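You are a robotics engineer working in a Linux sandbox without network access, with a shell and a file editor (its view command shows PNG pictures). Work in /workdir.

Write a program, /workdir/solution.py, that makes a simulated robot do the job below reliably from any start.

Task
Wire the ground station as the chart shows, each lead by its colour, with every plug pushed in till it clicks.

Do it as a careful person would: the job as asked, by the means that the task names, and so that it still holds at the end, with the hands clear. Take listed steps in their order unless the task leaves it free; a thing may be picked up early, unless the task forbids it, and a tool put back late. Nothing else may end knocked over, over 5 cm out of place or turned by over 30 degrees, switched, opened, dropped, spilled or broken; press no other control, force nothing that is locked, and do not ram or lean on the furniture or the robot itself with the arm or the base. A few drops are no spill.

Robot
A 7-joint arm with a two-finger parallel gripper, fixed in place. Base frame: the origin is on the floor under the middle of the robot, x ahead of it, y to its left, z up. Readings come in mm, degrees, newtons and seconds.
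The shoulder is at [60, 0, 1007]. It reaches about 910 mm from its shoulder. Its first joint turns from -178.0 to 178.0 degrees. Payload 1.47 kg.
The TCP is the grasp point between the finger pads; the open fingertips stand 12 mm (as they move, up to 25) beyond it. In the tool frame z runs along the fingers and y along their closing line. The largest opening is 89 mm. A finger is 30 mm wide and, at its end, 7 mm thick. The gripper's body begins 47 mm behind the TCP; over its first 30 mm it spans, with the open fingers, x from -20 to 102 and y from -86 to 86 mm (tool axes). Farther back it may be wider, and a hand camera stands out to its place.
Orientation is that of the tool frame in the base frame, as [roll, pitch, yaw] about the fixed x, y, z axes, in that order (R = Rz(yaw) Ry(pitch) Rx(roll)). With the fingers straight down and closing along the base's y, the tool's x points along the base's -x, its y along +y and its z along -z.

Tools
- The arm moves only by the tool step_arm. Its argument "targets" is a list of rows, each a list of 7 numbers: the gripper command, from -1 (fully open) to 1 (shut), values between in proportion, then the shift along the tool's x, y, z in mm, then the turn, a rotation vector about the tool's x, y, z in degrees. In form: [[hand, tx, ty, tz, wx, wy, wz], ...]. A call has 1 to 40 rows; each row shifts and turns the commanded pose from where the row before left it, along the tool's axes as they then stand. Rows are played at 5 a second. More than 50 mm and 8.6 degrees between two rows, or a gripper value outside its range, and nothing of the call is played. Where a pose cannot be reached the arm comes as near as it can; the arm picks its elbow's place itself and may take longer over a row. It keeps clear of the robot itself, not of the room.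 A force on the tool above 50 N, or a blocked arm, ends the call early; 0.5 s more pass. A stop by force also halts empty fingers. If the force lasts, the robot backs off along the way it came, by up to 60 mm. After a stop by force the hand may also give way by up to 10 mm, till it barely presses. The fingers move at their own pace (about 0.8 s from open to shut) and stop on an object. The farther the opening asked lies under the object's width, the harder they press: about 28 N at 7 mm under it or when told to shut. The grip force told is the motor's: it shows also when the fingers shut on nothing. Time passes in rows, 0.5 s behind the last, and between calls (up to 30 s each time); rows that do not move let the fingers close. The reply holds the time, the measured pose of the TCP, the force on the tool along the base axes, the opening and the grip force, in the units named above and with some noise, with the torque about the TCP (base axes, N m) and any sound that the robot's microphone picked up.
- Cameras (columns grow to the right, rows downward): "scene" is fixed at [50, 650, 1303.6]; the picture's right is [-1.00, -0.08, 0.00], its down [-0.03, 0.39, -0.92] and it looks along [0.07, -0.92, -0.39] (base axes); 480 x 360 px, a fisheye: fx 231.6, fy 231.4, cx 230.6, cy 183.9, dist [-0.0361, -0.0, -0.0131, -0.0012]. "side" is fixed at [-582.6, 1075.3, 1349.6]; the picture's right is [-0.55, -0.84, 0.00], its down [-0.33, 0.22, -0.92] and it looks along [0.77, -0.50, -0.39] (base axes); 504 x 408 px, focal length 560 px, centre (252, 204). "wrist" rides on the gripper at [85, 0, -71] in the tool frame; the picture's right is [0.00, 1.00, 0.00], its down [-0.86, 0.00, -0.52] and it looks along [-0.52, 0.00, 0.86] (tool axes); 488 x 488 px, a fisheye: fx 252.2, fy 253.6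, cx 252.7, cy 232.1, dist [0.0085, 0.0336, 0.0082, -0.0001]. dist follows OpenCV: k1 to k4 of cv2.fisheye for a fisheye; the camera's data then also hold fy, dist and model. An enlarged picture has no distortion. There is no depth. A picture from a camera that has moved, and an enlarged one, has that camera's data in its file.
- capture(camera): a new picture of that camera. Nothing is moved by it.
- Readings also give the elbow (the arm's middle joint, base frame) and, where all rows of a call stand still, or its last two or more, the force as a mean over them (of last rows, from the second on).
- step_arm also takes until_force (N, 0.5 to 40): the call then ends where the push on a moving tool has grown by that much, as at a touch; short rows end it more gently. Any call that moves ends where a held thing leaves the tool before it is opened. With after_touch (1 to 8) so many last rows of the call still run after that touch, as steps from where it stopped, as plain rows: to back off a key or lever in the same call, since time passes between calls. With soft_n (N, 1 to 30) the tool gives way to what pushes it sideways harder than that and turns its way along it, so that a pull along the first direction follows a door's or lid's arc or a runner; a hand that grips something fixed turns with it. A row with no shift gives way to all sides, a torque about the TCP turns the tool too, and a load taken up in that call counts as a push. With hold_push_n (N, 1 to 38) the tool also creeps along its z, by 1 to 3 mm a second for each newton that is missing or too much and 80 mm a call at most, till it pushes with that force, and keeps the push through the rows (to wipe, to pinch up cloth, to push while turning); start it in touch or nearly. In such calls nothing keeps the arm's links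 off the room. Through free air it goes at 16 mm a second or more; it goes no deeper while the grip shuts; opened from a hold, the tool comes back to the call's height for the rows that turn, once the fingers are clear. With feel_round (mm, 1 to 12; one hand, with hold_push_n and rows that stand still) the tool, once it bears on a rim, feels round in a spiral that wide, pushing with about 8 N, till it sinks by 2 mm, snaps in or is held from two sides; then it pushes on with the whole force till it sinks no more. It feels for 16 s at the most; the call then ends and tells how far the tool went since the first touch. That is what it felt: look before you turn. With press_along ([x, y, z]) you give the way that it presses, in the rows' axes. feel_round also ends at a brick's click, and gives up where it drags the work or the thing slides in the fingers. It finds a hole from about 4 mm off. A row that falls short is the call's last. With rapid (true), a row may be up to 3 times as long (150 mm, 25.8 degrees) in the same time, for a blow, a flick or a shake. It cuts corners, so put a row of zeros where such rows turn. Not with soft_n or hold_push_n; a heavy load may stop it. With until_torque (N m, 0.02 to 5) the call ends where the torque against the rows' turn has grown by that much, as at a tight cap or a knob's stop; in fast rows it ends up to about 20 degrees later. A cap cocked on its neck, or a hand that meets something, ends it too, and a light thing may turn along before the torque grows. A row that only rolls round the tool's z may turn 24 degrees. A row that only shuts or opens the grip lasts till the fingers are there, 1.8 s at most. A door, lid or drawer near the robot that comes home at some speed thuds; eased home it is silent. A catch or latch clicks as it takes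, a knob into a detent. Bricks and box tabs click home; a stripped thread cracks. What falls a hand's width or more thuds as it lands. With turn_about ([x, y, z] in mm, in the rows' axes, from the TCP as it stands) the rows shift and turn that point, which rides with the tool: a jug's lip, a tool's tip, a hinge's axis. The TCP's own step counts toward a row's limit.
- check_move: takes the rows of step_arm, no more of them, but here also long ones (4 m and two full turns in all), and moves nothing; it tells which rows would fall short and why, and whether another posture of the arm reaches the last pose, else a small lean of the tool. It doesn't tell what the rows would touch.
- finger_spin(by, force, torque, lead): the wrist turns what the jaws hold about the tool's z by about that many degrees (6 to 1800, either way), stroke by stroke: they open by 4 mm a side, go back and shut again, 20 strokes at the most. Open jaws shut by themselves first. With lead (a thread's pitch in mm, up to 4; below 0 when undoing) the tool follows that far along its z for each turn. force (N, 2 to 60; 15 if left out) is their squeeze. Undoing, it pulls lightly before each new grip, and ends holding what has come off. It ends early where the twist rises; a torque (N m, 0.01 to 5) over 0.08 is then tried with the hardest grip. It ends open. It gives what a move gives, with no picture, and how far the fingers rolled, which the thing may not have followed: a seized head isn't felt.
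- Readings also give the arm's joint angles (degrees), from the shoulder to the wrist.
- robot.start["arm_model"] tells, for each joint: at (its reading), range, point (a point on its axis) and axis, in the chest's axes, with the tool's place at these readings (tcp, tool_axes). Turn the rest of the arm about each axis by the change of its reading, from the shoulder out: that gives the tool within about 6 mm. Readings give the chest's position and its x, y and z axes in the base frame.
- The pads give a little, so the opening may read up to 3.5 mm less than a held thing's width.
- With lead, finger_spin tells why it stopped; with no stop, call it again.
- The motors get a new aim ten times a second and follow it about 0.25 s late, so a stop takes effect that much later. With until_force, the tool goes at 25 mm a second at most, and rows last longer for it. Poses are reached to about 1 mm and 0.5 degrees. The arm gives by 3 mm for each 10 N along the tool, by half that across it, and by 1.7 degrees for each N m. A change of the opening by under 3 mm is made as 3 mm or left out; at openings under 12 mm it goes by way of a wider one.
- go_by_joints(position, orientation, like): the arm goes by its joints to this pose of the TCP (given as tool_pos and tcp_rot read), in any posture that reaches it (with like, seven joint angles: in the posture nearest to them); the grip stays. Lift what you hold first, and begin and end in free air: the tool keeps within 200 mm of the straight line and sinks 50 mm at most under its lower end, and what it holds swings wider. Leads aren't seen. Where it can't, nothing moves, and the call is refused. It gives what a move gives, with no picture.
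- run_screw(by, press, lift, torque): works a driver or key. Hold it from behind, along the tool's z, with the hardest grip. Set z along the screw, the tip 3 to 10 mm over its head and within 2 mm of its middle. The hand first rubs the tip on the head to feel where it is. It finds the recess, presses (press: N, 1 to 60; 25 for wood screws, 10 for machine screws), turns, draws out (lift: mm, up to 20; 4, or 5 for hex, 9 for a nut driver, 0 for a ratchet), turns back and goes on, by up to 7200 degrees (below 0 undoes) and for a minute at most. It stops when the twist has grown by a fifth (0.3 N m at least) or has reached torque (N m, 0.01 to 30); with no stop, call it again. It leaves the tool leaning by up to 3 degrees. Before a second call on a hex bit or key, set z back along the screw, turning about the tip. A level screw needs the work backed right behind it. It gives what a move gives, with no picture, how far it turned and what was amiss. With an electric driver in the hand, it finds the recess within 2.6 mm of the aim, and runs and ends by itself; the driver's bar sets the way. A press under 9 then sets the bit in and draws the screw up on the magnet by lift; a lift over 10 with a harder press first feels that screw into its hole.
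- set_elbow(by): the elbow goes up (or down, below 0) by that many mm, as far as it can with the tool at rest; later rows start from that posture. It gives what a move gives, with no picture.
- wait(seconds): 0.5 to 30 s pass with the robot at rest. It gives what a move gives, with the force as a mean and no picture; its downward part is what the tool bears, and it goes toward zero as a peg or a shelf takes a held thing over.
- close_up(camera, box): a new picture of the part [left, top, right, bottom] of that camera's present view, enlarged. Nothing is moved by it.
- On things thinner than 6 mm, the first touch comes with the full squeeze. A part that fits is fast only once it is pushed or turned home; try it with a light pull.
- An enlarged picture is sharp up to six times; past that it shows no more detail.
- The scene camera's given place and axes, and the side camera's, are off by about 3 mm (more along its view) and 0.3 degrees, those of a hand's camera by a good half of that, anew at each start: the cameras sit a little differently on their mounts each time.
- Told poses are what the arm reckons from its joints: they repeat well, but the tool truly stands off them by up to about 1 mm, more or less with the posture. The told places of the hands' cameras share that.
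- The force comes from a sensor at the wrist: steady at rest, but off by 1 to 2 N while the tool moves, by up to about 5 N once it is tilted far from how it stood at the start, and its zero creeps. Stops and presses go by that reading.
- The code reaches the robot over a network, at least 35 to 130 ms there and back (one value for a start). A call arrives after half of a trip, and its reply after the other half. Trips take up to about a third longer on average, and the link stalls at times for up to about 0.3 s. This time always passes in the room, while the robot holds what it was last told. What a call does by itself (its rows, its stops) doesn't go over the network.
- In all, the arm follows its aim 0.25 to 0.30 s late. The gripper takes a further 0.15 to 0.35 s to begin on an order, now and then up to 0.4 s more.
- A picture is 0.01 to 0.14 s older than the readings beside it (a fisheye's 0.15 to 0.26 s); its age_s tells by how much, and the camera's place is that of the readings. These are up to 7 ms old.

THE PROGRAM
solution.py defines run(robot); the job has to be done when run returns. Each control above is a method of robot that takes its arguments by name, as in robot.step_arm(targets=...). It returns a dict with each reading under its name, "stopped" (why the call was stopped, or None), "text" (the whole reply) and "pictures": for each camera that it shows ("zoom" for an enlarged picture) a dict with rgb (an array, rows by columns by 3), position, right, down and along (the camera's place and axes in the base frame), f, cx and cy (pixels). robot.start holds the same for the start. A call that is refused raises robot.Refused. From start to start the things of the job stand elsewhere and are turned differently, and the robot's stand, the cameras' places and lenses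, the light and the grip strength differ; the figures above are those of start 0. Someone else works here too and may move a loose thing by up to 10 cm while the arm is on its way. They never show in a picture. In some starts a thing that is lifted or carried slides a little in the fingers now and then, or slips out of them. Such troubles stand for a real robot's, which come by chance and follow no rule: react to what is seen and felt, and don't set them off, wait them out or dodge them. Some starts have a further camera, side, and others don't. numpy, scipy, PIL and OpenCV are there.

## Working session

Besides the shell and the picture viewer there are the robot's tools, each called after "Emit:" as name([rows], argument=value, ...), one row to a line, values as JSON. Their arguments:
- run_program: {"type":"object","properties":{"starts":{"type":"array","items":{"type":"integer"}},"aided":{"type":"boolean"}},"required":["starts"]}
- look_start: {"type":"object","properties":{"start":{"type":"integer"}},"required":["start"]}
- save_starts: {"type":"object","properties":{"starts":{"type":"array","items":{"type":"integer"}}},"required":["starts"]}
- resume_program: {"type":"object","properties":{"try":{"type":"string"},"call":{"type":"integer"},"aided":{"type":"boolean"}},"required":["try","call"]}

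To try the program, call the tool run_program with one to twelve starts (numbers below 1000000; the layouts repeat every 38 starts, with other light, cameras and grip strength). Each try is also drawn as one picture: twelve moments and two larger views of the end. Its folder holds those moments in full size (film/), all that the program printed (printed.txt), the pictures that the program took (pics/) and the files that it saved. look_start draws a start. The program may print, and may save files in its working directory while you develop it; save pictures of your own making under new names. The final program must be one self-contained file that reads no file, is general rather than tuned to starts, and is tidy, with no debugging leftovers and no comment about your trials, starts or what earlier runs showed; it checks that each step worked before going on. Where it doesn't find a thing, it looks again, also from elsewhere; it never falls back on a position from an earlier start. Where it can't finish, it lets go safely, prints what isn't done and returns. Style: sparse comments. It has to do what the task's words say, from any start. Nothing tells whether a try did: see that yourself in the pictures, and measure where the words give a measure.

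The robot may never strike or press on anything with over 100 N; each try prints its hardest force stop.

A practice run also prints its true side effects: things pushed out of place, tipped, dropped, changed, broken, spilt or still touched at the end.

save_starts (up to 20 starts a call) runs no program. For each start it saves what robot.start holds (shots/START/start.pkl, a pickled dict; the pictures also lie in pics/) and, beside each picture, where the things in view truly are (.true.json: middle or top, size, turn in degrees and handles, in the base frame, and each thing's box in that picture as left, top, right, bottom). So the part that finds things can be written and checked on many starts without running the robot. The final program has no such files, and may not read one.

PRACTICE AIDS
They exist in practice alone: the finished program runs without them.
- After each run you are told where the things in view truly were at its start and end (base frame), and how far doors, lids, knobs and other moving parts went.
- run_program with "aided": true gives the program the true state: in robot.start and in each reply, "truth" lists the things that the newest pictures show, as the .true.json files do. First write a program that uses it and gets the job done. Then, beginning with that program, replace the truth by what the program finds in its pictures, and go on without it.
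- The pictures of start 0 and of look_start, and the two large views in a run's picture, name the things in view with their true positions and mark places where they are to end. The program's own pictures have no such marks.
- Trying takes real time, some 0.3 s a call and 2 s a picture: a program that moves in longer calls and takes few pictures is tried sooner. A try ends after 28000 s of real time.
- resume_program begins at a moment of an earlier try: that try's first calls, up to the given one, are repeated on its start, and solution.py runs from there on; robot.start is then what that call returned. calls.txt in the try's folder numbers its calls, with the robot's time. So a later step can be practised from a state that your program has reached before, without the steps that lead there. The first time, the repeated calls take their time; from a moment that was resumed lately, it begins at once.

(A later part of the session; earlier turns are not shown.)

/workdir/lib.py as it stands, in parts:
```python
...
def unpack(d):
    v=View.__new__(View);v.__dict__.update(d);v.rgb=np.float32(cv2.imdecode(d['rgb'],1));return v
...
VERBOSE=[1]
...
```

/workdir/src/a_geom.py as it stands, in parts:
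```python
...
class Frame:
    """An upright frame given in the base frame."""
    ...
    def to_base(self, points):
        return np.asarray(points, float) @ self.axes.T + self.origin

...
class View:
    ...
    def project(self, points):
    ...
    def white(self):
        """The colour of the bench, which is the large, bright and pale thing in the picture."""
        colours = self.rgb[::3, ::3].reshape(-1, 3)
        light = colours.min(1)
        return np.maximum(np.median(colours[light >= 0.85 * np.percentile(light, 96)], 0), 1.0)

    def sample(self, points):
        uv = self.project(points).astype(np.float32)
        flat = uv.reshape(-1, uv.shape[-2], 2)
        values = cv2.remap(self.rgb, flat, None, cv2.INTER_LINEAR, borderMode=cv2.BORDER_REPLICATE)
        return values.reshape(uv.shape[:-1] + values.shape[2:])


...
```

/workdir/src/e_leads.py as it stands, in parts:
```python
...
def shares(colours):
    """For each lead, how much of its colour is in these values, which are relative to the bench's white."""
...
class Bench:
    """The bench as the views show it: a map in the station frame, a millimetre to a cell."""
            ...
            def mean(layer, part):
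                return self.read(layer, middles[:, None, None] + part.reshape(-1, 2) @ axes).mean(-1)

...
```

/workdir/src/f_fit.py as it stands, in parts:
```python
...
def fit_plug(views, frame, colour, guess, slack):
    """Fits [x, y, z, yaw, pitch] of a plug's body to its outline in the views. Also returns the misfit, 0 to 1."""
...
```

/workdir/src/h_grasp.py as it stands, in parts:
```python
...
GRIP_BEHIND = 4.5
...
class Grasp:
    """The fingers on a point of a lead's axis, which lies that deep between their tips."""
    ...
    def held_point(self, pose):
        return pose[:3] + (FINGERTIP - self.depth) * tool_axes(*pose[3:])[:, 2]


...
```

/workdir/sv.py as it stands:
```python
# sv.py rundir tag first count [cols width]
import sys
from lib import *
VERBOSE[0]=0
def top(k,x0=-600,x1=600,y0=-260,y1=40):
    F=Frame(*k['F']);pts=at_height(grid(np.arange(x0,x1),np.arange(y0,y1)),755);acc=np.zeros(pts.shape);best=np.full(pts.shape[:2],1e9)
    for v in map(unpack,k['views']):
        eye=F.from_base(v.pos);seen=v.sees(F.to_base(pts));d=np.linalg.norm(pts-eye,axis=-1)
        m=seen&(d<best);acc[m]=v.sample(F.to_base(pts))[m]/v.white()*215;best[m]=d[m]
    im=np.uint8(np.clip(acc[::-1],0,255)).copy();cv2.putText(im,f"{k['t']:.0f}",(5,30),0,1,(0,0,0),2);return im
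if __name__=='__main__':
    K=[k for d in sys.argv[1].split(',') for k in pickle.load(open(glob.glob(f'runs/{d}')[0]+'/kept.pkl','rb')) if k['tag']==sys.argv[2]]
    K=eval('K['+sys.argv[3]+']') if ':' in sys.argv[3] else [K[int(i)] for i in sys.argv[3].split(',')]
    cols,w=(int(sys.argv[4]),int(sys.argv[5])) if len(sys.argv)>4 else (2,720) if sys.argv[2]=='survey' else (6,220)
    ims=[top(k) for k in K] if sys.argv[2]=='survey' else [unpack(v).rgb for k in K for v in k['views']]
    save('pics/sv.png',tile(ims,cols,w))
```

```bash
cd /workdir && python3 lg.py 015
```

```text
015_start21 | R2@34 (-181,-115 d1.5) snap15 | R1@99 (-285,-145) snap10 | G5@154 (58,-52 r-8 d3.7) snap11 | G6@214 shift:plug (216,-78 d1.5) | G6@253 (209,-119) snap12 | B3@315 (37,-141) snap9 | B7@371 (302,-62 r8 d3.7) snap9 | Y4@425 shift:10 (37,-86 d1.5) | Y4@458 (117,-77) snap13 | Y0@517 (-290,-96) snap13 end 8 580.5
015_start28 | G5@34 shift:plug (242,-52 r-22 d-0.4) | G5@76 (216,-112) felt[0.3,-7.2,0.2] snap9 | G6@141 shift:plug (224,-80 d1.5) | G6@178 (213,-118) snap14 | R2@237 (-111,-119) snap13 | R1@304 (-289,-114) snap15 | B3@362 shift:61 (197,-75 d1.5) | B3@400 shift:46 (159,-136 d1.5) | B3@433 shift:plug (-53,-64 r8 d-0.9) | B3@473 shift:13 (-2,-106 d1.5) | B3@506 (-109,-85) snap7 | B7@564 (304,-142) snap5 !!no loose plug is in sight !!no loose plug is in sight !!no loose plug is in sight !!no loose plug is in sight !!no loose plug is in sight !!no loose plug is in sight !!no loose plug is in sight !!no loose plug is in sight !!no loose plug is in sight !!no loose plug is in sight !!no loose plug is in sight !!no loose plug is in sight !!no loose plug is in sight !!no loose plug is in sight !!no loose plug is in sight !!no loose plug is in sight !!no loose plug is in sight !!no loose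 plug is in sight end 6 838.3
015_start38 | R2@37 (-226,-109) snap9 | R1@95 (-288,-109) snap11 | G5@151 shift:34 (318,-59 d1.5) | G5@188 shift:7 (302,-66 d1.5) | G5@224 (250,-91 r-8 p-8 d1.6) snap8 | G6@285 (214,-136) snap6 | B3@338 (-62,-77) snap10 | B7@397 shift:13 (224,-73 d1.5) | B7@429 (298,-91) snap14 | Y4@487 (27,-52 r8 d3.7) felt[0.6,-5.4,1.4] snap14 | Y0@561 (-343,-23) snap12 end 8 624.2
015_start43 | G5@36 shift:plug (78,-37 r-22 d-0.4) | G5@75 (65,-78) snap7 | G6@133 !!there is no getting at the green lead | G6@154 !!there is no getting at the green lead | G6@175 (212,-104 d1.5) !!SLIP | G6@210 shift:plug (211,-101 d1.5) | G6@246 (220,-86) snap15 | R2@307 (-243,-72) snap9 | R1@361 (-289,-111) snap5 | Y4@418 shift:plug (-88,-56 r22 d-0.4) | Y4@460 (-68,-79) snap10 | Y0@522 (-334,-34 r-15 d1.7) snap8 | B3@584 shift:7 (-103,-111 d1.5) | B3@619 shift:10 (-54,-84 d1.5) | B3@660 (-109,-102) snap7 | B7@723 (315,-117) snap9 end 8 791.6
015_start55 | R2@33 (-230,-74 d1.5) snap8 | R1@89 (-296,-85 d5.6) felt[0.2,-4.7,4.9] snap19 | G5@165 shift:plug (58,-37 r15 d1.7) | G5@207 (60,-126) snap14 | G6@270 (212,-120) snap10 | Y4@324 (29,-88) snap10 | Y0@379 (-338,-93) snap15 | B3@436 shift:plug (-93,-38 r-28 d-2.2) !!the fingers shut on 0 mm instead of the blue lead | B3@468 shift:plug (-93,-32 r-28 d-2.2) !!the fingers shut on 0 mm instead of the blue lead | B3@499 shift:85 (341,-23 p-8 d4.0) | B3@536 shift:46 (190,-92 d1.5) | B3@574 shift:40 (244,-130 d1.5) THUD !!the arm stopped on its way (out of reach) !!the arm stopped on its way (out of reach) !!the arm stopped on its way (out of reach) !!the arm stopped on its way (out of reach) !!the arm stopped on its way (out of reach) !!the arm stopped on its way (out of reach) !!the arm stopped on its way (out of reach) !!the arm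 stopped on its way (out of reach) !!the arm stopped on its way (out of reach) !!the arm stopped on its way (out of reach) !!the arm stopped on its way (out of reach) !!the arm stopped on its way (out of reach) !!the arm stopped on its way (out of reach) !!the arm stopped on its way (out of reach) !!the arm stopped on its way (out of reach) !!the arm stopped on its way (out of reach) !!the arm stopped on its way (out of reach) !!the arm stopped on its way (out of reach) end 6 621.6
015_start56 | R2@34 (-304,-137) !!SLIP | R2@68 (-300,-138) snap10 | R1@126 (-288,-98 d1.5) snap8 | G5@178 shift:plug (141,-57 r-22 d-0.4) | G5@217 (135,-118) snap8 | G6@277 shift:13 (148,-107 d1.5) | G6@313 (175,-139) snap14 | B3@374 (-36,-123) snap15 | B7@440 (305,-80) snap6 | Y4@494 shift:16 (-49,-69 d1.5) !!the arm stopped on its way (stopped in row 6: the force on the | Y4@535 shift:7 (-8,-57 p-8 d-0.6) | Y4@568 (35,-80 p-8 d4.0) snap14 | Y0@627 (-342,-92) snap9 end 8 689.7
```

```bash
cd /workdir && awk '/^step blue/{p=1} p' runs/015_start55/log.txt | grep -v -e '^  plug' -e '^ push' -e '^rings' | cut -c1-330 | head -36; grep -e 'plug yellow' runs/015_start28/log.txt | head -4
```

```text
step blue 3 436.1 [-7.1, 24.3, 0.9, 93.1, 19.6, 51.6, -62.5]
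shift blue None 16.0 [-96.0, -25.0, 756.5] [-96.0, -75.0]
fit blue [-97.4, -25.4, 757.1, 180.7, 0.0] 0.07 2
   ! 453.2 stopped in row 2: the force on the tool passed its limit at 50 N (the readings are from af []  [-93.5, -37.4, 783.6, 180.8, -28.5, -0.2] 0.0
took blue [-92.8, -38.1, 780.6, 180.7, -28.0, 0.0] -2.2 0.0 [0.3, -0.7, 1.6]
TROUBLE the fingers shut on 0 mm instead of the blue lead
  option blue 3 0.7 [False, -28, 0, -2.2]
step blue 3 468.0 [-0.3, 24.9, -7.3, 92.3, 23.7, 52.8, -65.0]
shift blue None 8.0 [-96.5, -19.2, 756.5] [-96.5, -89.2]
fit blue [-97.4, -19.4, 756.5, 178.8, 0.0] 0.04 2
took blue [-93.2, -32.3, 780.6, 178.8, -28.0, 0.0] -2.2 0.0 [0.4, -0.7, 2.1]
TROUBLE the fingers shut on 0 mm instead of the blue lead
  option blue 3 1.2 None
step blue 3 498.7 [-2.3, 17.1, -8.8, 93.7, 22.4, 59.4, -65.6]
shift blue 85 -52.9 [343.5, -23.1, 756.5] [375.9, -143.8]
took blue [340.6, -23.0, 777.3, 359.5, 0.0, -8.0] 4.0 12.4 [0.2, -0.1, 0.4]
  option blue 3 1.2 None
step blue 3 536.4 [92.6, -7.5, -17.9, 134.7, -20.0, 36.2, 43.6]
shift blue 46 -20.3 [189.5, -92.3, 752.0] [271.8, -139.8]
took blue [189.5, -92.3, 775.5, 342.5, 0.0, 0.0] 1.5 3.6 [0.3, -0.0, -0.2]
  option blue 3 1.2 None
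step blue 3 574.4 [92.8, -7.4, -17.8, 134.6, -20.5, 36.6, 44.3]
shift blue 40 7.0 [243.9, -129.8, 752.0] [311.6, -147.9]
took blue [243.9, -129.8, 775.5, 156.0, 0.0, 0.0] 1.5 3.2 [0.2, -0.2, 0.2]
   ! 599.9 None ['heard: thud, thud']  [312.2, -150.4, 885.0, 156.1, 0.2, 0.0] 20.3
   ! 607.9 None [] ["out of reach, approached as far as the arm can: row 7 (row 7: the arm would meet the robot's body; short by 27.0 mm and 0.0 degrees)", [175.2, 34.0, -116.1, 141.0, 40.2, 40.9, -13.3]] [-238.4, -135.8, 944.0, 90.1, -0.1, -20.1] 20.3
TROUBLE the arm stopped on its way (out of reach)
   ! 608.7 None [] ["out of reach, approached as far as the arm can: row 1 (row 1: the arm would meet the robot's body; short by 34.0 mm and 0.0 degrees)", [175.2, 33.9, -116.2, 141.1, 40.3, 40.9, -13.5]] [-237.8, -135.9, 943.9, 90.1, -0.1, -20.1] 20.3
TROUBLE the arm stopped on its way (out of reach)
   ! 609.5 None [] ["out of reach, approached as far as the arm can: row 1 (row 1: the arm would meet the robot's body; short by 31.0 mm and 0.0 degrees)", [175.2, 33.9, -116.2, 141.1, 40.3, 40.9, -13.5]] [-237.9, -135.9, 944.0, 90.1, -0.1, -20.1] 20.3
TROUBLE the arm stopped on its way (out of reach)
   ! 610.3 None [] ["out of reach, approached as far as the arm can: row 1 (row 1: the arm would meet the robot's body; short by 34.0 mm and 0.0 degrees)", [175.2, 33.9, -116.2, 141.1, 40.3, 40.9, -13.5]] [-237.9, -135.9, 943.9, 90.1, -0.1, -20.1] 20.3
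TROUBLE the arm stopped on its way (out of reach)
   ! 611.1 None [] ["out of reach, approached as far as the arm can: row 1 (row 1: the arm would meet the robot's body; short by 34.0 mm and 0.0 degrees)", [175.2, 33.9, -116.2, 141.1, 40.3, 40.9, -13.5]] [-237.9, -135.9, 943.9, 90.1, -0.1, -20.1] 20.3
TROUBLE the arm stopped on its way (out of reach)
   ! 611.9 None [] ["out of reach, approached as far as the arm can: row 1 (row 1: the arm would meet the robot's body; short by 31.0 mm and 0.0 degrees)", [175.2, 33.9, -116.2, 141.1, 40.3, 40.9, -13.5]] [-237.9, -135.9, 944.0, 90.1, -0.1, -20.1] 20.3
```

```bash
cd /workdir && python3 sv.py 015_start55 survey 7:13 && cp pics/sv.png pics/a.png && python3 sv.py 015_start28 survey 0,2,6,7,8,9,10,12 && python3 -c "
import cv2,numpy as np
cv2.imwrite('pics/sv.png',np.vstack([cv2.imread('pics/'+n+'.png') for n in ('a','sv')]))"
```

```text
(no output)
```

View /workdir/pics/sv.png

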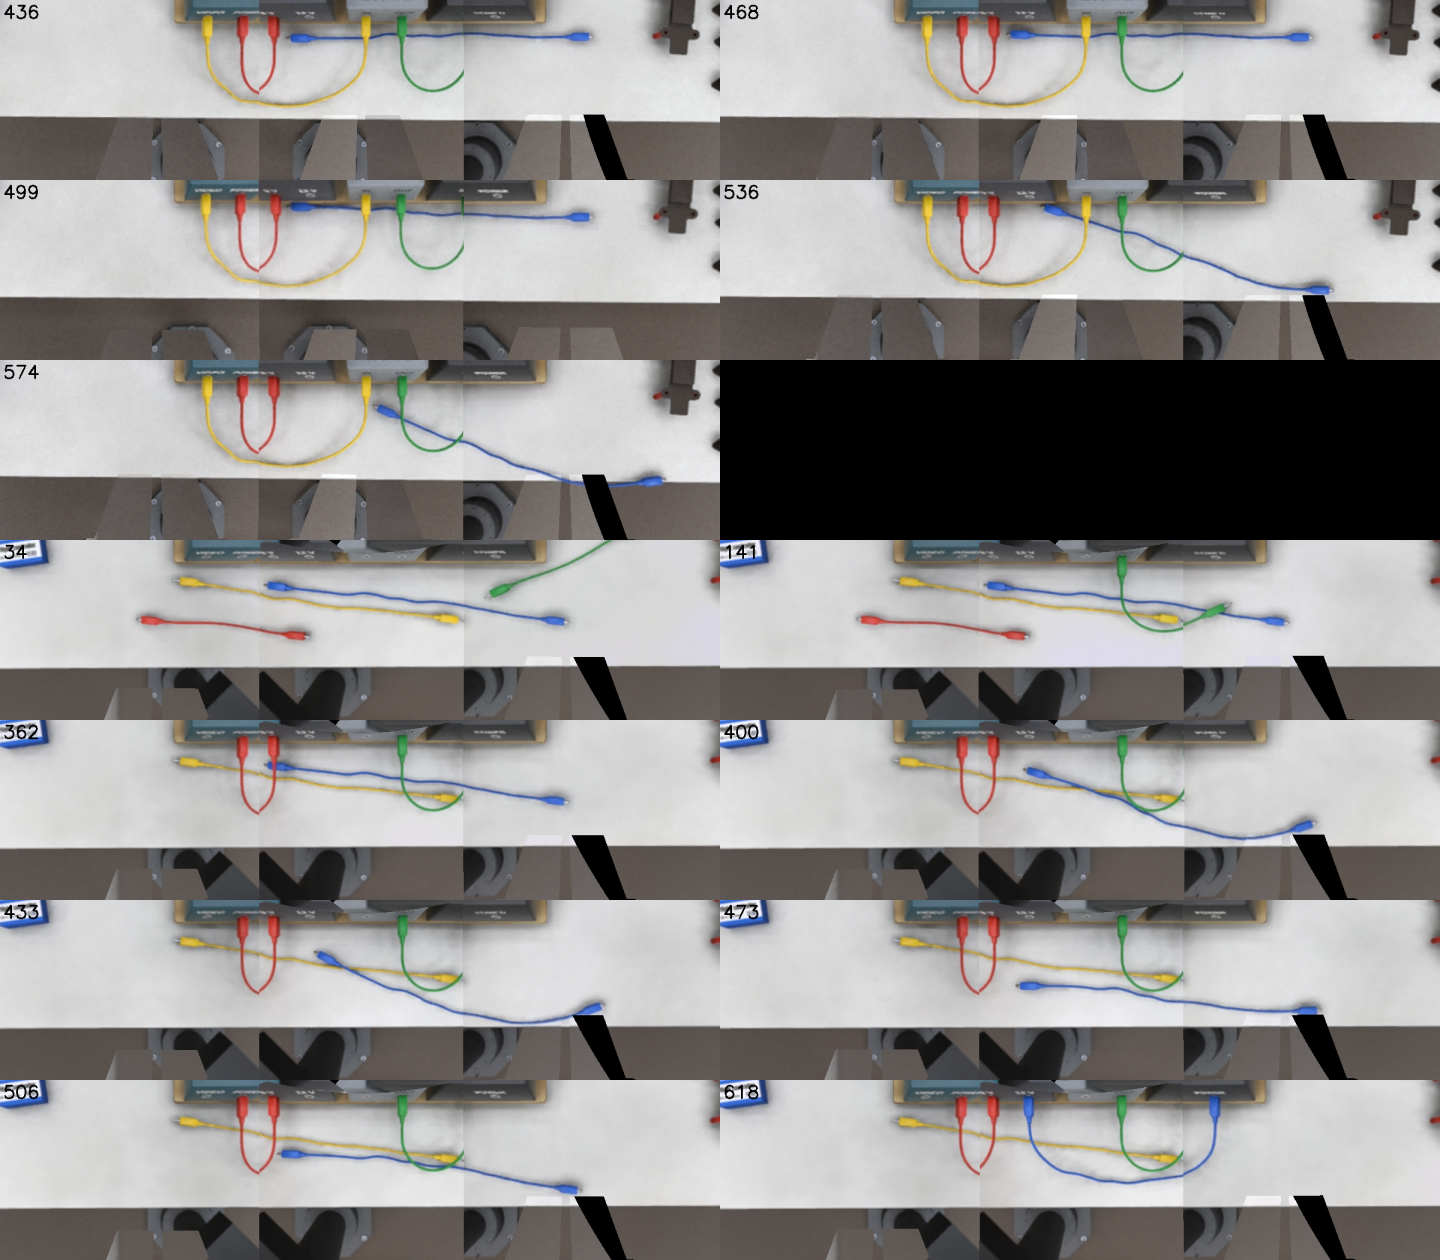

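```bash
cd /workdir && cat > t9.py <<'E'
from lib import *
VERBOSE[0]=0
def load(d): return pickle.load(open(d+'/kept.pkl','rb'))
def show(name,V,F):
    B=Bench(V,F,{});out=[]
    for c,sh in B.share.items():
        m=cv2.GaussianBlur(sh,(0,0),2.0)[100:330,170:1220];a=np.sort(m.ravel())[::-1]
        out.append(f'{c[0]} {a[100]:.2f} {a[1200]:.2f}')
    print(name,V[1].white().round(),out)
for d in sorted(glob.glob('runs/015*')):
    k=load(d)[0];show(d,[unpack(v) for v in k['views']],Frame(*k['F']))
k=load('runs/015_start28')[0];F=Frame(*k['F'])
for v in map(unpack,k['views']):
    print(v.white(),v.sample(F.to_base([[[-288,-30,757],[147,-93,757],[-107,-120,757],[-136,-39,757],[0,-130,750]]])).round()[0].tolist())
for d in sorted(glob.glob('runs/013*')):
    D=pickle.load(open(d+'/data.pkl','rb'));show(d,[unpack(v) for v in D['top']],Frame(*D['F']))
E
python3 t9.py; python3 sv.py 015_start43,015_start55,015_start28,015_start56 hand 0:30 10 170
```

```text
runs/015_start21 [223. 209. 179.] ['r 1.03 0.54', 'y 1.03 0.56', 'g 0.95 0.47', 'b 1.01 0.50']
runs/015_start28 [226. 229. 216.] ['r 1.02 0.51', 'y 1.01 0.50', 'g 0.93 0.27', 'b 0.99 0.51']
runs/015_start38 [218. 213. 198.] ['r 1.07 0.53', 'y 0.97 0.47', 'g 0.96 0.44', 'b 1.01 0.45']
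runs/015_start43 [230. 217. 196.] ['r 1.10 0.62', 'y 0.99 0.52', 'g 0.97 0.50', 'b 1.00 0.53']
runs/015_start55 [201. 199. 187.] ['r 1.12 0.54', 'y 1.09 0.54', 'g 0.99 0.45', 'b 1.03 0.49']
runs/015_start56 [195. 183. 159.] ['r 1.05 0.57', 'y 1.07 0.63', 'g 1.00 0.51', 'b 1.03 0.56']
[216. 217. 202.] [[222.0, 191.0, 73.0], [239.0, 241.0, 228.0], [214.0, 82.0, 71.0], [76.0, 120.0, 207.0], [240.0, 243.0, 230.0]]
[226. 229. 216.] [[235.0, 200.0, 43.0], [254.0, 220.0, 64.0], [217.0, 90.0, 79.0], [78.0, 125.0, 218.0], [234.0, 237.0, 223.0]]
[252. 254. 241.] [[227.0, 232.0, 227.0], [255.0, 229.0, 77.0], [245.0, 249.0, 233.0], [103.0, 122.0, 159.0], [246.0, 250.0, 235.0]]
runs/013_start38 [211. 205. 189.] ['r 1.09 0.51', 'y 1.04 0.48', 'g 0.95 0.44', 'b 1.03 0.47']
runs/013_start41 [206. 203. 185.] ['r 1.07 0.48', 'y 1.05 0.49', 'g 0.89 0.38', 'b 1.03 0.47']
runs/013_start43 [228. 214. 194.] ['r 1.09 0.59', 'y 0.98 0.51', 'g 0.97 0.50', 'b 1.00 0.52']
runs/013_start48 [231. 217. 192.] ['r 1.06 0.58', 'y 0.99 0.57', 'g 0.94 0.38', 'b 1.00 0.53']
runs/013_start55 [198. 196. 184.] ['r 1.12 0.56', 'y 1.09 0.53', 'g 0.99 0.43', 'b 1.03 0.50']
runs/013_start56 [195. 183. 159.] ['r 1.07 0.57', 'y 1.06 0.63', 'g 1.02 0.51', 'b 1.05 0.57']
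runs/013_start62 [250. 228. 200.] ['r 1.04 0.49', 'y 1.03 0.58', 'g 0.98 0.32', 'b 1.04 0.53']
runs/013_start74 [233. 222. 195.] ['r 1.04 0.47', 'y 1.00 0.49', 'g 0.97 0.41', 'b 1.00 0.48']
```

View /workdir/pics/sv.png

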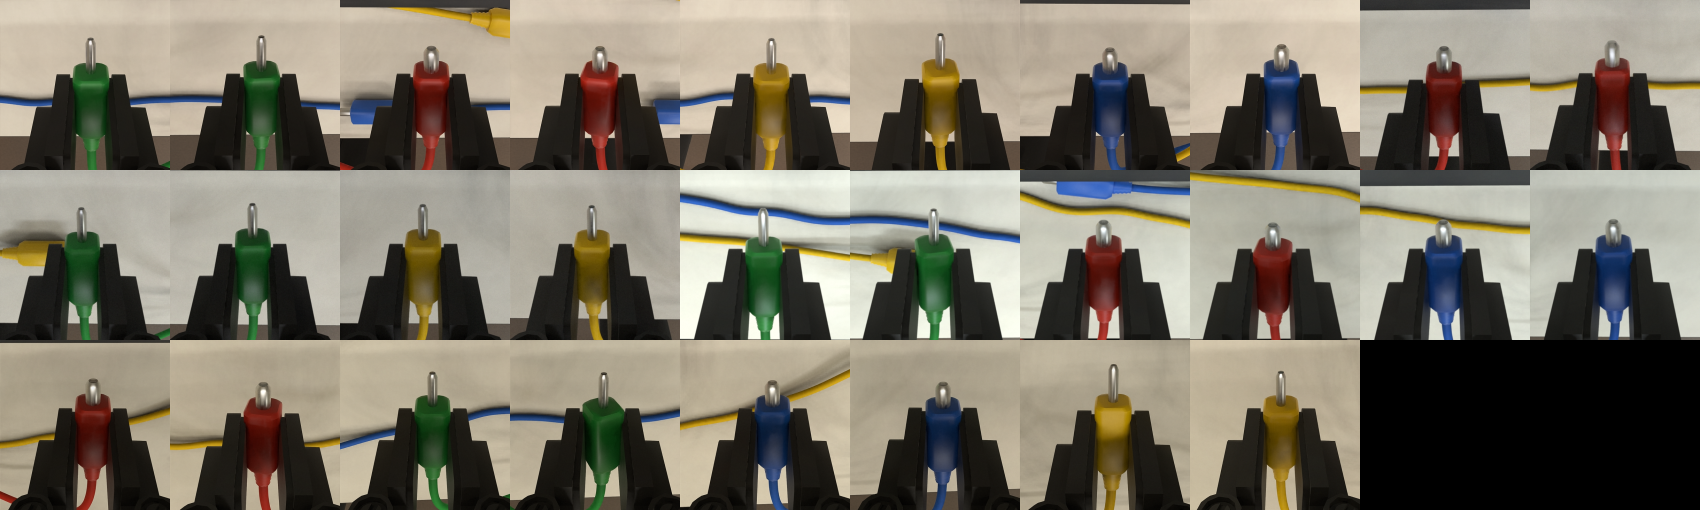

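```bash
cd /workdir && cat > t9.py <<'E'
from lib import *
VERBOSE[0]=0
def load(d): return pickle.load(open(d+'/kept.pkl','rb'))
k=load('runs/015_start28')[0];B=Bench([unpack(v) for v in k['views']],Frame(*k['F']),{})
own=np.minimum(B.share['yellow']/0.7,1);sm=cv2.GaussianBlur(own,(0,0),4.0);r,c=np.nonzero((sm>0.5)&(sm>=cv2.dilate(sm,np.ones((15,15)))))
print(len(r),B.cells[r,c][np.argsort(-sm[r,c])[:25]][[0,10,24]])
for d in sorted(glob.glob('runs/015*'))+['runs/014_start43']:
    cols=[l.split()[1] for l in open(d+'/log.txt') if l.startswith('step') ]
    out=[]
    for k in load(d):
        if k['tag']!='hand': continue
        v=unpack(k['views'][0]);F=Frame(*k['F']);g=Grasp.__new__(Grasp);g.__dict__.update(k['grasp'])
        m=g.held_point(k['pose'])+[0,GRIP_BEHIND,0];uv=v.project(F.to_base(m+[0,8,4])).astype(int)
        sh=shares(v.rgb[uv[1]-8:uv[1]+8,uv[0]-8:uv[0]+8]/v.white());c=max(sh,key=lambda n:sh[n].mean())
        dark=ramp
        p,e=fit_plug([v],F,c,[*m,90,0],[1,0.3,10,2,0.3])
        out.append(f'{c[0]} {p[2]-m[2]:+.1f}/{e:.2f}')
    print(d[5:],' '.join(out))
E
python3 t9.py
```

```text
1449 [[-691.  -34.]
 [-689.  -34.]
 [-657.  -34.]]
015_start21 r +2.3/0.13 r +2.1/0.14 g +0.8/0.26 g +1.8/0.23 b +0.8/0.20 b +2.8/0.22 y +2.0/0.17 y +0.3/0.12
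015_start28 g +2.9/0.20 g -0.1/0.19 r -0.2/0.16 r +1.2/0.13 b +0.3/0.12 b -0.3/0.11
015_start38 r -0.4/0.20 r -1.7/0.13 g +3.1/0.21 g +0.6/0.24 b +2.8/0.20 b +0.1/0.19 y +0.4/0.17 y -0.7/0.15
015_start43 g +1.4/0.22 g +1.1/0.21 r +0.6/0.18 r +0.5/0.12 y +1.8/0.18 y -0.7/0.16 b +1.3/0.17 b +0.2/0.16
015_start55 r +0.5/0.16 r +0.1/0.14 g +0.9/0.20 g -0.4/0.23 y -0.4/0.16 y -0.6/0.13
015_start56 r -0.9/0.17 r +1.5/0.14 g -0.8/0.20 g +1.0/0.19 b -0.2/0.22 b +1.2/0.17 y -0.7/0.16 y +0.1/0.14
014_start43 b +2.0/0.42 g +1.1/0.31 b +48.2/0.03 r -96.0/0.61 b -115.2/0.51 r +0.8/0.24 y +1.1/0.25 y +1.4/0.35 g +3.2/0.22
```

```bash
cd /workdir && python3 sv.py 015_start43 survey 2,4,5,6,12,13 && cp pics/sv.png pics/a.png && python3 sv.py 015_start56 survey 5,6,9,10,11,12 && cp pics/sv.png pics/b.png && python3 sv.py 015_start38 survey 2,3,4,7 && python3 -c "
import cv2,numpy as np
cv2.imwrite('pics/sv.png',np.vstack([cv2.imread('pics/'+n+'.png') for n in ('a','b','sv')]))"; grep -A3 '^shift yellow' runs/015_start56/log.txt | cut -c1-200
```

```text
shift yellow 16 19.3 [-48.7, -68.9, 752.0] [-24.1, -160.7]
   ! 505.5 stopped in row 22: the force on the tool changed by as much as was asked; the commanded po []  [-48.8, -68.6, 775.3, 210.8, 0.0, -0.1] 20.0
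took yellow [-48.7, -68.9, 775.5, 210.5, 0.0, 0.0] 1.5 2.8 [-0.1, -0.2, -0.1]
   ! 511.9 stopped in row 6: the force on the tool changed by as much as was asked; the commanded pos []  [-32.1, -124.2, 802.5, 210.8, -0.0, 0.0] 2.8
--
shift yellow 7 18.7 [-5.3, -55.0, 752.0] [-5.3, -105.0]
   ! 545.7 stopped in row 23: the force on the tool changed by as much as was asked; the commanded po []  [-8.7, -55.8, 777.6, 30.4, 0.1, -8.2] 20.0
took yellow [-8.4, -56.8, 777.3, 30.5, 0.0, -8.0] -0.6 3.2 [-0.1, -0.2, -0.3]
  plug yellow 1.0 [42.0, -75.0] 30.0 435 [-374.3, -81.1]
```

View /workdir/pics/sv.png

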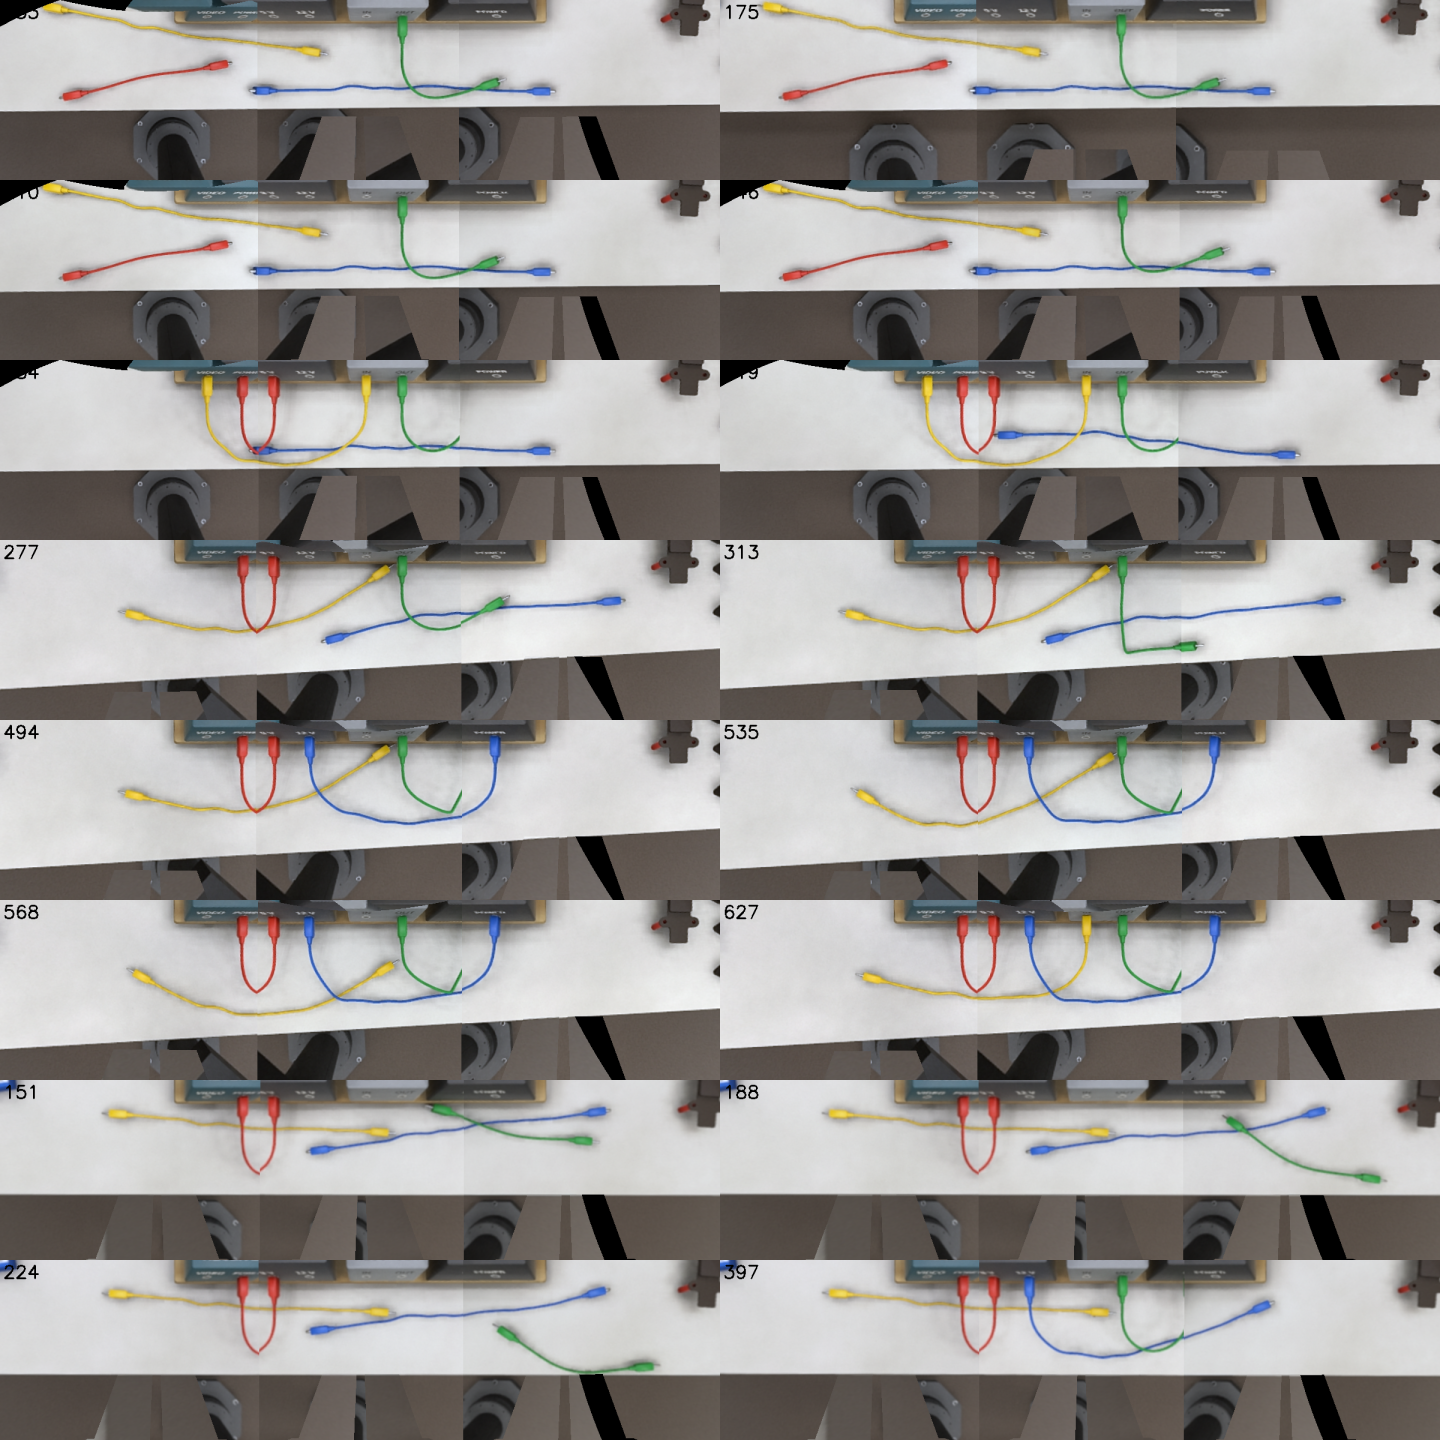

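```bash
cd /workdir && ls && wc -l src/*.py && cat src/a_geom.py src/c_arm.py
```

```text
build.py
dev.py
devhead.py
e1.py
e2.py
e3.py
e4.py
e5.py
exp_head.py
frames.json
g1.py
g2.py
g3.py
g4.py
g5.py
g6.py
kin.py
lay.py
lg.py
lib.py
mont.py
ov.py
pics
proto_head.py
runs
shots
solution.py
src
src_old
start0
sv.py
t1.py
t2.py
t3.py
t4.py
t5.py
t6.py
t7.py
t8.py
t9.py
  128 src/a_geom.py
   54 src/b_station.py
  179 src/c_arm.py
   89 src/d_calib.py
  150 src/e_leads.py
   63 src/f_fit.py
   30 src/g_chart.py
   69 src/h_grasp.py
   65 src/i_plan.py
  326 src/j_job.py
 1153 total
"""Wires the ground station as its chart shows. Only the wrist camera is used."""
from collections import Counter, namedtuple

import cv2
import numpy as np
from scipy import ndimage
from scipy.optimize import least_squares
from scipy.spatial.transform import Rotation

# Station frame: x to the right along the front panels, y into them, z up from the floor.
TABLE = 750.0
SOCKET_X = np.array([-266.0, -214.0, -126.0, -74.0, 9.0, 61.0, 160.0, 240.0])
SOCKET_Z = 790.0
UNITS = [(-293, -187, 826, "teal"), (-162, -38, 842, "dark"), (-17, 87, 822, "grey"), (105, 295, 836, "dark")]
BOARD_HALF = 310

SHOULDER = np.array([60.0, 0.0, 1007.0])
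LONGEST_STRETCH = 628.0
CAMERA_AT = np.array([85.0, 0.0, -71.0])
DOWN = np.diag([1.0, -1.0, -1.0])
UP = np.array([0.0, 0.0, 1.0])
FINGERTIP = 25.0


def turn(axis, degrees):
    return Rotation.from_euler(axis, degrees, degrees=True).as_matrix()


def wrap(degrees):
    return (degrees + 180.0) % 360.0 - 180.0


def heading(v):
    return float(np.degrees(np.arctan2(v[1], v[0])))


def unit(degrees):
    return np.array([np.cos(np.radians(degrees)), np.sin(np.radians(degrees))])


def at_height(xy, z):
    xy = np.asarray(xy, float)
    return np.concatenate([xy, np.full(xy.shape[:-1] + (1,), float(z))], -1)


def grid(xs, ys):
    return np.stack(np.meshgrid(xs, ys), -1).astype(float)


def ramp(value, low, high):
    return np.clip((value - low) / (high - low), 0.0, 1.0)


class Frame:
    """An upright frame given in the base frame."""

    def __init__(self, origin, yaw):
        self.origin, self.yaw, self.axes = np.asarray(origin, float), float(yaw), turn("z", yaw)

    def to_base(self, points):
        return np.asarray(points, float) @ self.axes.T + self.origin

    def from_base(self, points):
        return (np.asarray(points, float) - self.origin) @ self.axes


class View:
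    """A wrist picture with its camera; mount is a shift and a turn in the camera's own axes."""

    def __init__(self, picture, tool_pos, tool_axes, opening):
        self.rgb = np.asarray(picture["rgb"], np.float32)
        u, _, v = np.linalg.svd(np.array([picture["right"], picture["down"], picture["along"]], float))
        self.told_axes, self.told_pos = u @ v, np.asarray(picture["position"], float)
        self.focal = np.array([picture["f"], picture.get("fy", picture["f"])])
        self.centre = np.array([picture["cx"], picture["cy"]])
        self.dist = picture["dist"] if picture.get("model") == "fisheye" else None
        self.tool_pos, self.tool_axes, self.opening = tool_pos, tool_axes, opening
        self.told_offset = self.told_pos - tool_pos - tool_axes @ CAMERA_AT
        self.set_mount(np.zeros(6), np.zeros(3))

    def set_mount(self, mount, offset):
        self.pos = self.told_pos - offset + mount[:3] @ self.told_axes
        self.axes = Rotation.from_rotvec(mount[3:], degrees=True).as_matrix() @ self.told_axes

    def project(self, points):
        q = (np.asarray(points, float) - self.pos) @ self.axes.T
        if self.dist is None:
            scale = 1.0 / np.maximum(q[..., 2], 1e-3)
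        else:
            radius = np.hypot(q[..., 0], q[..., 1]) + 1e-9
            angle = np.arctan2(radius, q[..., 2])
            scale = angle * np.polyval([*self.dist[::-1], 1.0], angle ** 2) / radius
        return self.centre + self.focal * q[..., :2] * scale[..., None]

    def sees(self, points):
        """Which points lie in the picture and are not behind the gripper."""
        uv = self.project(points)
        inside = np.all((uv > 1) & (uv < np.array(self.rgb.shape[1::-1]) - 2), -1)
        if self.dist is not None:
            inside &= np.linalg.norm((uv - self.centre) / self.focal, axis=-1) < 1.08
        ray = (np.asarray(points, float) - self.pos) @ self.tool_axes
        reach = (CAMERA_AT[0] - 15.0) / np.maximum(-ray[..., 0], 1e-3)
        side, depth = np.abs(ray[..., 1]) * reach, CAMERA_AT[2] + ray[..., 2] * reach
        tip, half = (FINGERTIP if self.opening < 50 else 14.0), self.opening / 2
        finger = (depth < tip + 6) & (side > 0.68 * half - 4) & (side < half + 17)
        linkage = depth < tip - 42 - 0.5 * np.maximum(side - half - 20, 0)
        return inside & ~finger & ~(linkage & (side > 0.68 * half - 4)) & (depth > -37)

    def white(self):
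        """The colour of the bench, which is the large, bright and pale thing in the picture."""
        colours = self.rgb[::3, ::3].reshape(-1, 3)
        light = colours.min(1)
        return np.maximum(np.median(colours[light >= 0.85 * np.percentile(light, 96)], 0), 1.0)

    def sample(self, points):
        uv = self.project(points).astype(np.float32)
        flat = uv.reshape(-1, uv.shape[-2], 2)
        values = cv2.remap(self.rgb, flat, None, cv2.INTER_LINEAR, borderMode=cv2.BORDER_REPLICATE)
        return values.reshape(uv.shape[:-1] + values.shape[2:])


def table_white(colours):
    """The colour of the bench, which is the large, bright and pale thing among these."""
    colours = colours.reshape(-1, 3)
    light = colours.min(1)
    return np.maximum(np.median(colours[light >= 0.85 * np.percentile(light, 96)], 0), 1.0)


class Trouble(Exception):
    """A step did not go as planned."""


def tool_axes(yaw, roll=0.0, pitch=0.0):
    """Fingers down, camera side towards yaw; roll and pitch lean the tool about its own level axes."""
    return Rotation.from_euler("ZXY", [yaw, roll, pitch], degrees=True).as_matrix() @ DOWN


class Arm:
    """Moves the tool through poses [x, y, z, yaw, roll, pitch] of a frame and keeps track of what was commanded."""

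    def __init__(self, robot):
        self.robot, self.state = robot, robot.start
        self.frame = Frame(np.zeros(3), 0.0)
        self.grip, self.sounds = -1.0, ""
        self.mount, self.offset = np.zeros(6), np.zeros(3)
        self.aim = self.first_pose = self.measured()

    def measured(self):
        axes = Rotation.from_euler("xyz", self.state["tcp_rot"], degrees=True).as_matrix()
        return np.array(self.state["tool_pos"], float), axes

    def pose(self, placed=None):
        """The measured pose, or the given one; its yaw is the one within the wrist's range."""
        position, axes = placed or self.measured()
        yaw, roll, pitch = Rotation.from_matrix(self.frame.axes.T @ axes @ DOWN).as_euler("ZXY", degrees=True)
        local = self.frame.from_base(position)
        return np.array([*local, self.wrist_yaw(local, yaw), roll, pitch])

    def shoulder(self):
        return self.frame.from_base(SHOULDER)

    def outward(self, position):
        return 90 + wrap(heading(np.asarray(position[:2]) - self.shoulder()[:2]) - 90)

    def wrist_yaw(self, position, yaw):
        middle = self.outward(position)
        return middle + wrap(yaw - middle)

    def placed(self, pose):
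        pose = np.pad(np.asarray(pose, float), (0, 6 - len(pose)))
        return self.frame.to_base(pose[:3]), self.frame.axes @ tool_axes(*pose[3:])

    def stretch(self, pose):
        """How far the wrist would be from the shoulder."""
        position, axes = self.placed(pose)
        wrist = position - 247 * axes[:, 2] - SHOULDER
        return np.hypot(np.hypot(*wrist[:2]) - 76 * axes[2, 2] ** 2, wrist[2])

    def reaches(self, pose):
        return self.stretch(pose) < LONGEST_STRETCH and abs(wrap(pose[3] - self.outward(pose))) < 165

    def camera_pose(self, x, y, z, yaw, roll=0.0, pitch=0.0):
        """The pose that puts the camera there, or as near as the arm reaches."""
        pose = np.array([*([x, y, z] - tool_axes(yaw, roll, pitch) @ CAMERA_AT), yaw, roll, pitch])
        for _ in range(100):
            if self.stretch(pose) < LONGEST_STRETCH - 8:
                break
            inward = (self.shoulder() - pose[:3])[:2] * [1.0, 0.3]
            pose[:2] += 5 * inward / np.linalg.norm(inward)
        return pose

    def force(self):
        return np.array(self.state.get("mean force", self.state["contact_force"]), float) @ self.frame.axes

    def width(self):
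        return self.state["grip_width"]

    def holds(self):
        return self.grip == 1.0 and self.width() > 1.5

    def rows_through(self, poses, pace):
        rows, aims, last = [], [], self.pose(self.aim)
        position, axes = self.aim
        for pose in poses:
            pose = np.pad(np.asarray(pose, float), (0, 6 - len(pose)))
            pose[3] = self.wrist_yaw(pose, pose[3])
            change = pose - last
            count = int(np.ceil(max(np.linalg.norm(change[:3]) / pace, np.linalg.norm(change[3:]) / 8.0, 1e-3)))
            for i in range(count):
                new_position, new_axes = self.placed(last + change * (i + 1) / count)
                twist = Rotation.from_matrix(axes.T @ new_axes).as_rotvec(degrees=True)
                rows.append([self.grip, *((new_position - position) @ axes), *twist])
                position, axes = new_position, new_axes
                aims.append((position, axes))
            last = pose
        return rows, aims

    def play(self, rows, **options):
        self.state = self.robot.step_arm(targets=[[float(v) for v in row] for row in rows], **options)
        self.sounds += "".join(line for line in self.state["text"].splitlines() if line.startswith("heard"))
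        note_reply(self)  # dev
        return self.state["stopped"] or ("out of reach" if "out of reach" in self.state["text"] else None)

    def move(self, *poses, pace=40.0, rest=1, **options):
        """Returns why the move ended early, or None."""
        rows, aims = self.rows_through(poses, pace)
        rows, aims = rows + [[self.grip] + [0.0] * 6] * rest, aims + aims[-1:] * rest
        for first in range(0, len(rows), 40):
            part = aims[first:first + 40]
            stopped = self.play(rows[first:first + 40], **options)
            if stopped:
                self.aim_after_stop(stopped, [self.aim] + part)
                return stopped
            self.aim = part[-1]
        return None

    def aim_after_stop(self, reason, aims):
        position, axes = self.measured()
        if "on the row's line" in reason:
            line = np.concatenate([np.linspace(a[0], b[0], 20, endpoint=False) for a, b in zip(aims, aims[1:])])
            nearest = np.linalg.norm(line - position, axis=1).argmin()
            position, axes = line[nearest], aims[nearest // 20 + 1][1]
        self.aim = position, axes

    def go(self, *poses, **options):
        """A move through free air that has to arrive."""
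        for _ in range(3):
            stopped = self.move(*poses, **options)
            if stopped and (self.grip == 1.0 or "left the tool" not in stopped):
                raise Trouble(f"the arm stopped on its way ({stopped})")
            position, axes = self.measured()
            askew = np.degrees(Rotation.from_matrix(axes.T @ self.aim[1]).magnitude())
            if np.linalg.norm(position - self.aim[0]) < 2.5 and askew < 1.2:
                return
            self.aim, poses = (position, axes), poses[-1:]

    def fingers(self, opening):
        """Opens to that many mm; 0 shuts."""
        grip = float(np.clip(1 - 2 * opening / 89.0, -1, 1))
        if grip != self.grip:
            self.grip = grip
            self.play([[grip] + [0.0] * 6] * 3)

    def upright(self, pose):
        """Goes to the pose with the elbow up and the wrist free to turn both ways."""
        position, axes = self.placed(pose)
        swing = heading(position - SHOULDER)
        like = [swing, 0, 0, 105, 0, 75, wrap(swing - self.frame.yaw - pose[3])]
        try:
            self.state = self.robot.go_by_joints(
                position=position.tolist(), like=[float(a) for a in like],
                orientation=Rotation.from_matrix(axes).as_euler("xyz", degrees=True).tolist())
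        except self.robot.Refused:
            return False
        self.aim = self.measured()
        return not self.state["stopped"]

    def untwist(self):
        """Brings the elbow back up where it has drifted aside."""
        if abs(self.state["joint angles"][2]) > 20:
            self.upright(self.pose(self.aim))

    def view(self, picture):
        view = View(picture, *self.measured(), self.width())
        view.set_mount(self.mount, self.offset)
        return view

    def look(self):
        return self.view(self.robot.capture(camera="wrist")["pictures"]["wrist"])

    def look_from(self, *camera):
        self.go(self.camera_pose(*camera), rest=2)
        return self.look()

    def look_closely(self, points):
        """An enlarged picture round these points of the frame."""
        position, axes = self.measured()
        points = self.frame.to_base(points).reshape(-1, 3)
        wide = View(self.robot.start["pictures"]["wrist"], *self.first_pose, 0.0)
        uv = wide.project(((points - position) @ axes) @ self.first_pose[1].T + self.first_pose[0])
        size = np.array(wide.rgb.shape[1::-1])
        half = min(np.ptp(uv, axis=0).max() / 2 + 6, size.min() / 2 - 1)
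        middle = np.clip((uv.min(0) + uv.max(0)) / 2, half, size - 1 - half)
        box = [int(v) for v in (*(middle - half), *(middle + half))]
        return self.view(self.robot.close_up(camera="wrist", box=box)["pictures"]["zoom"])
```

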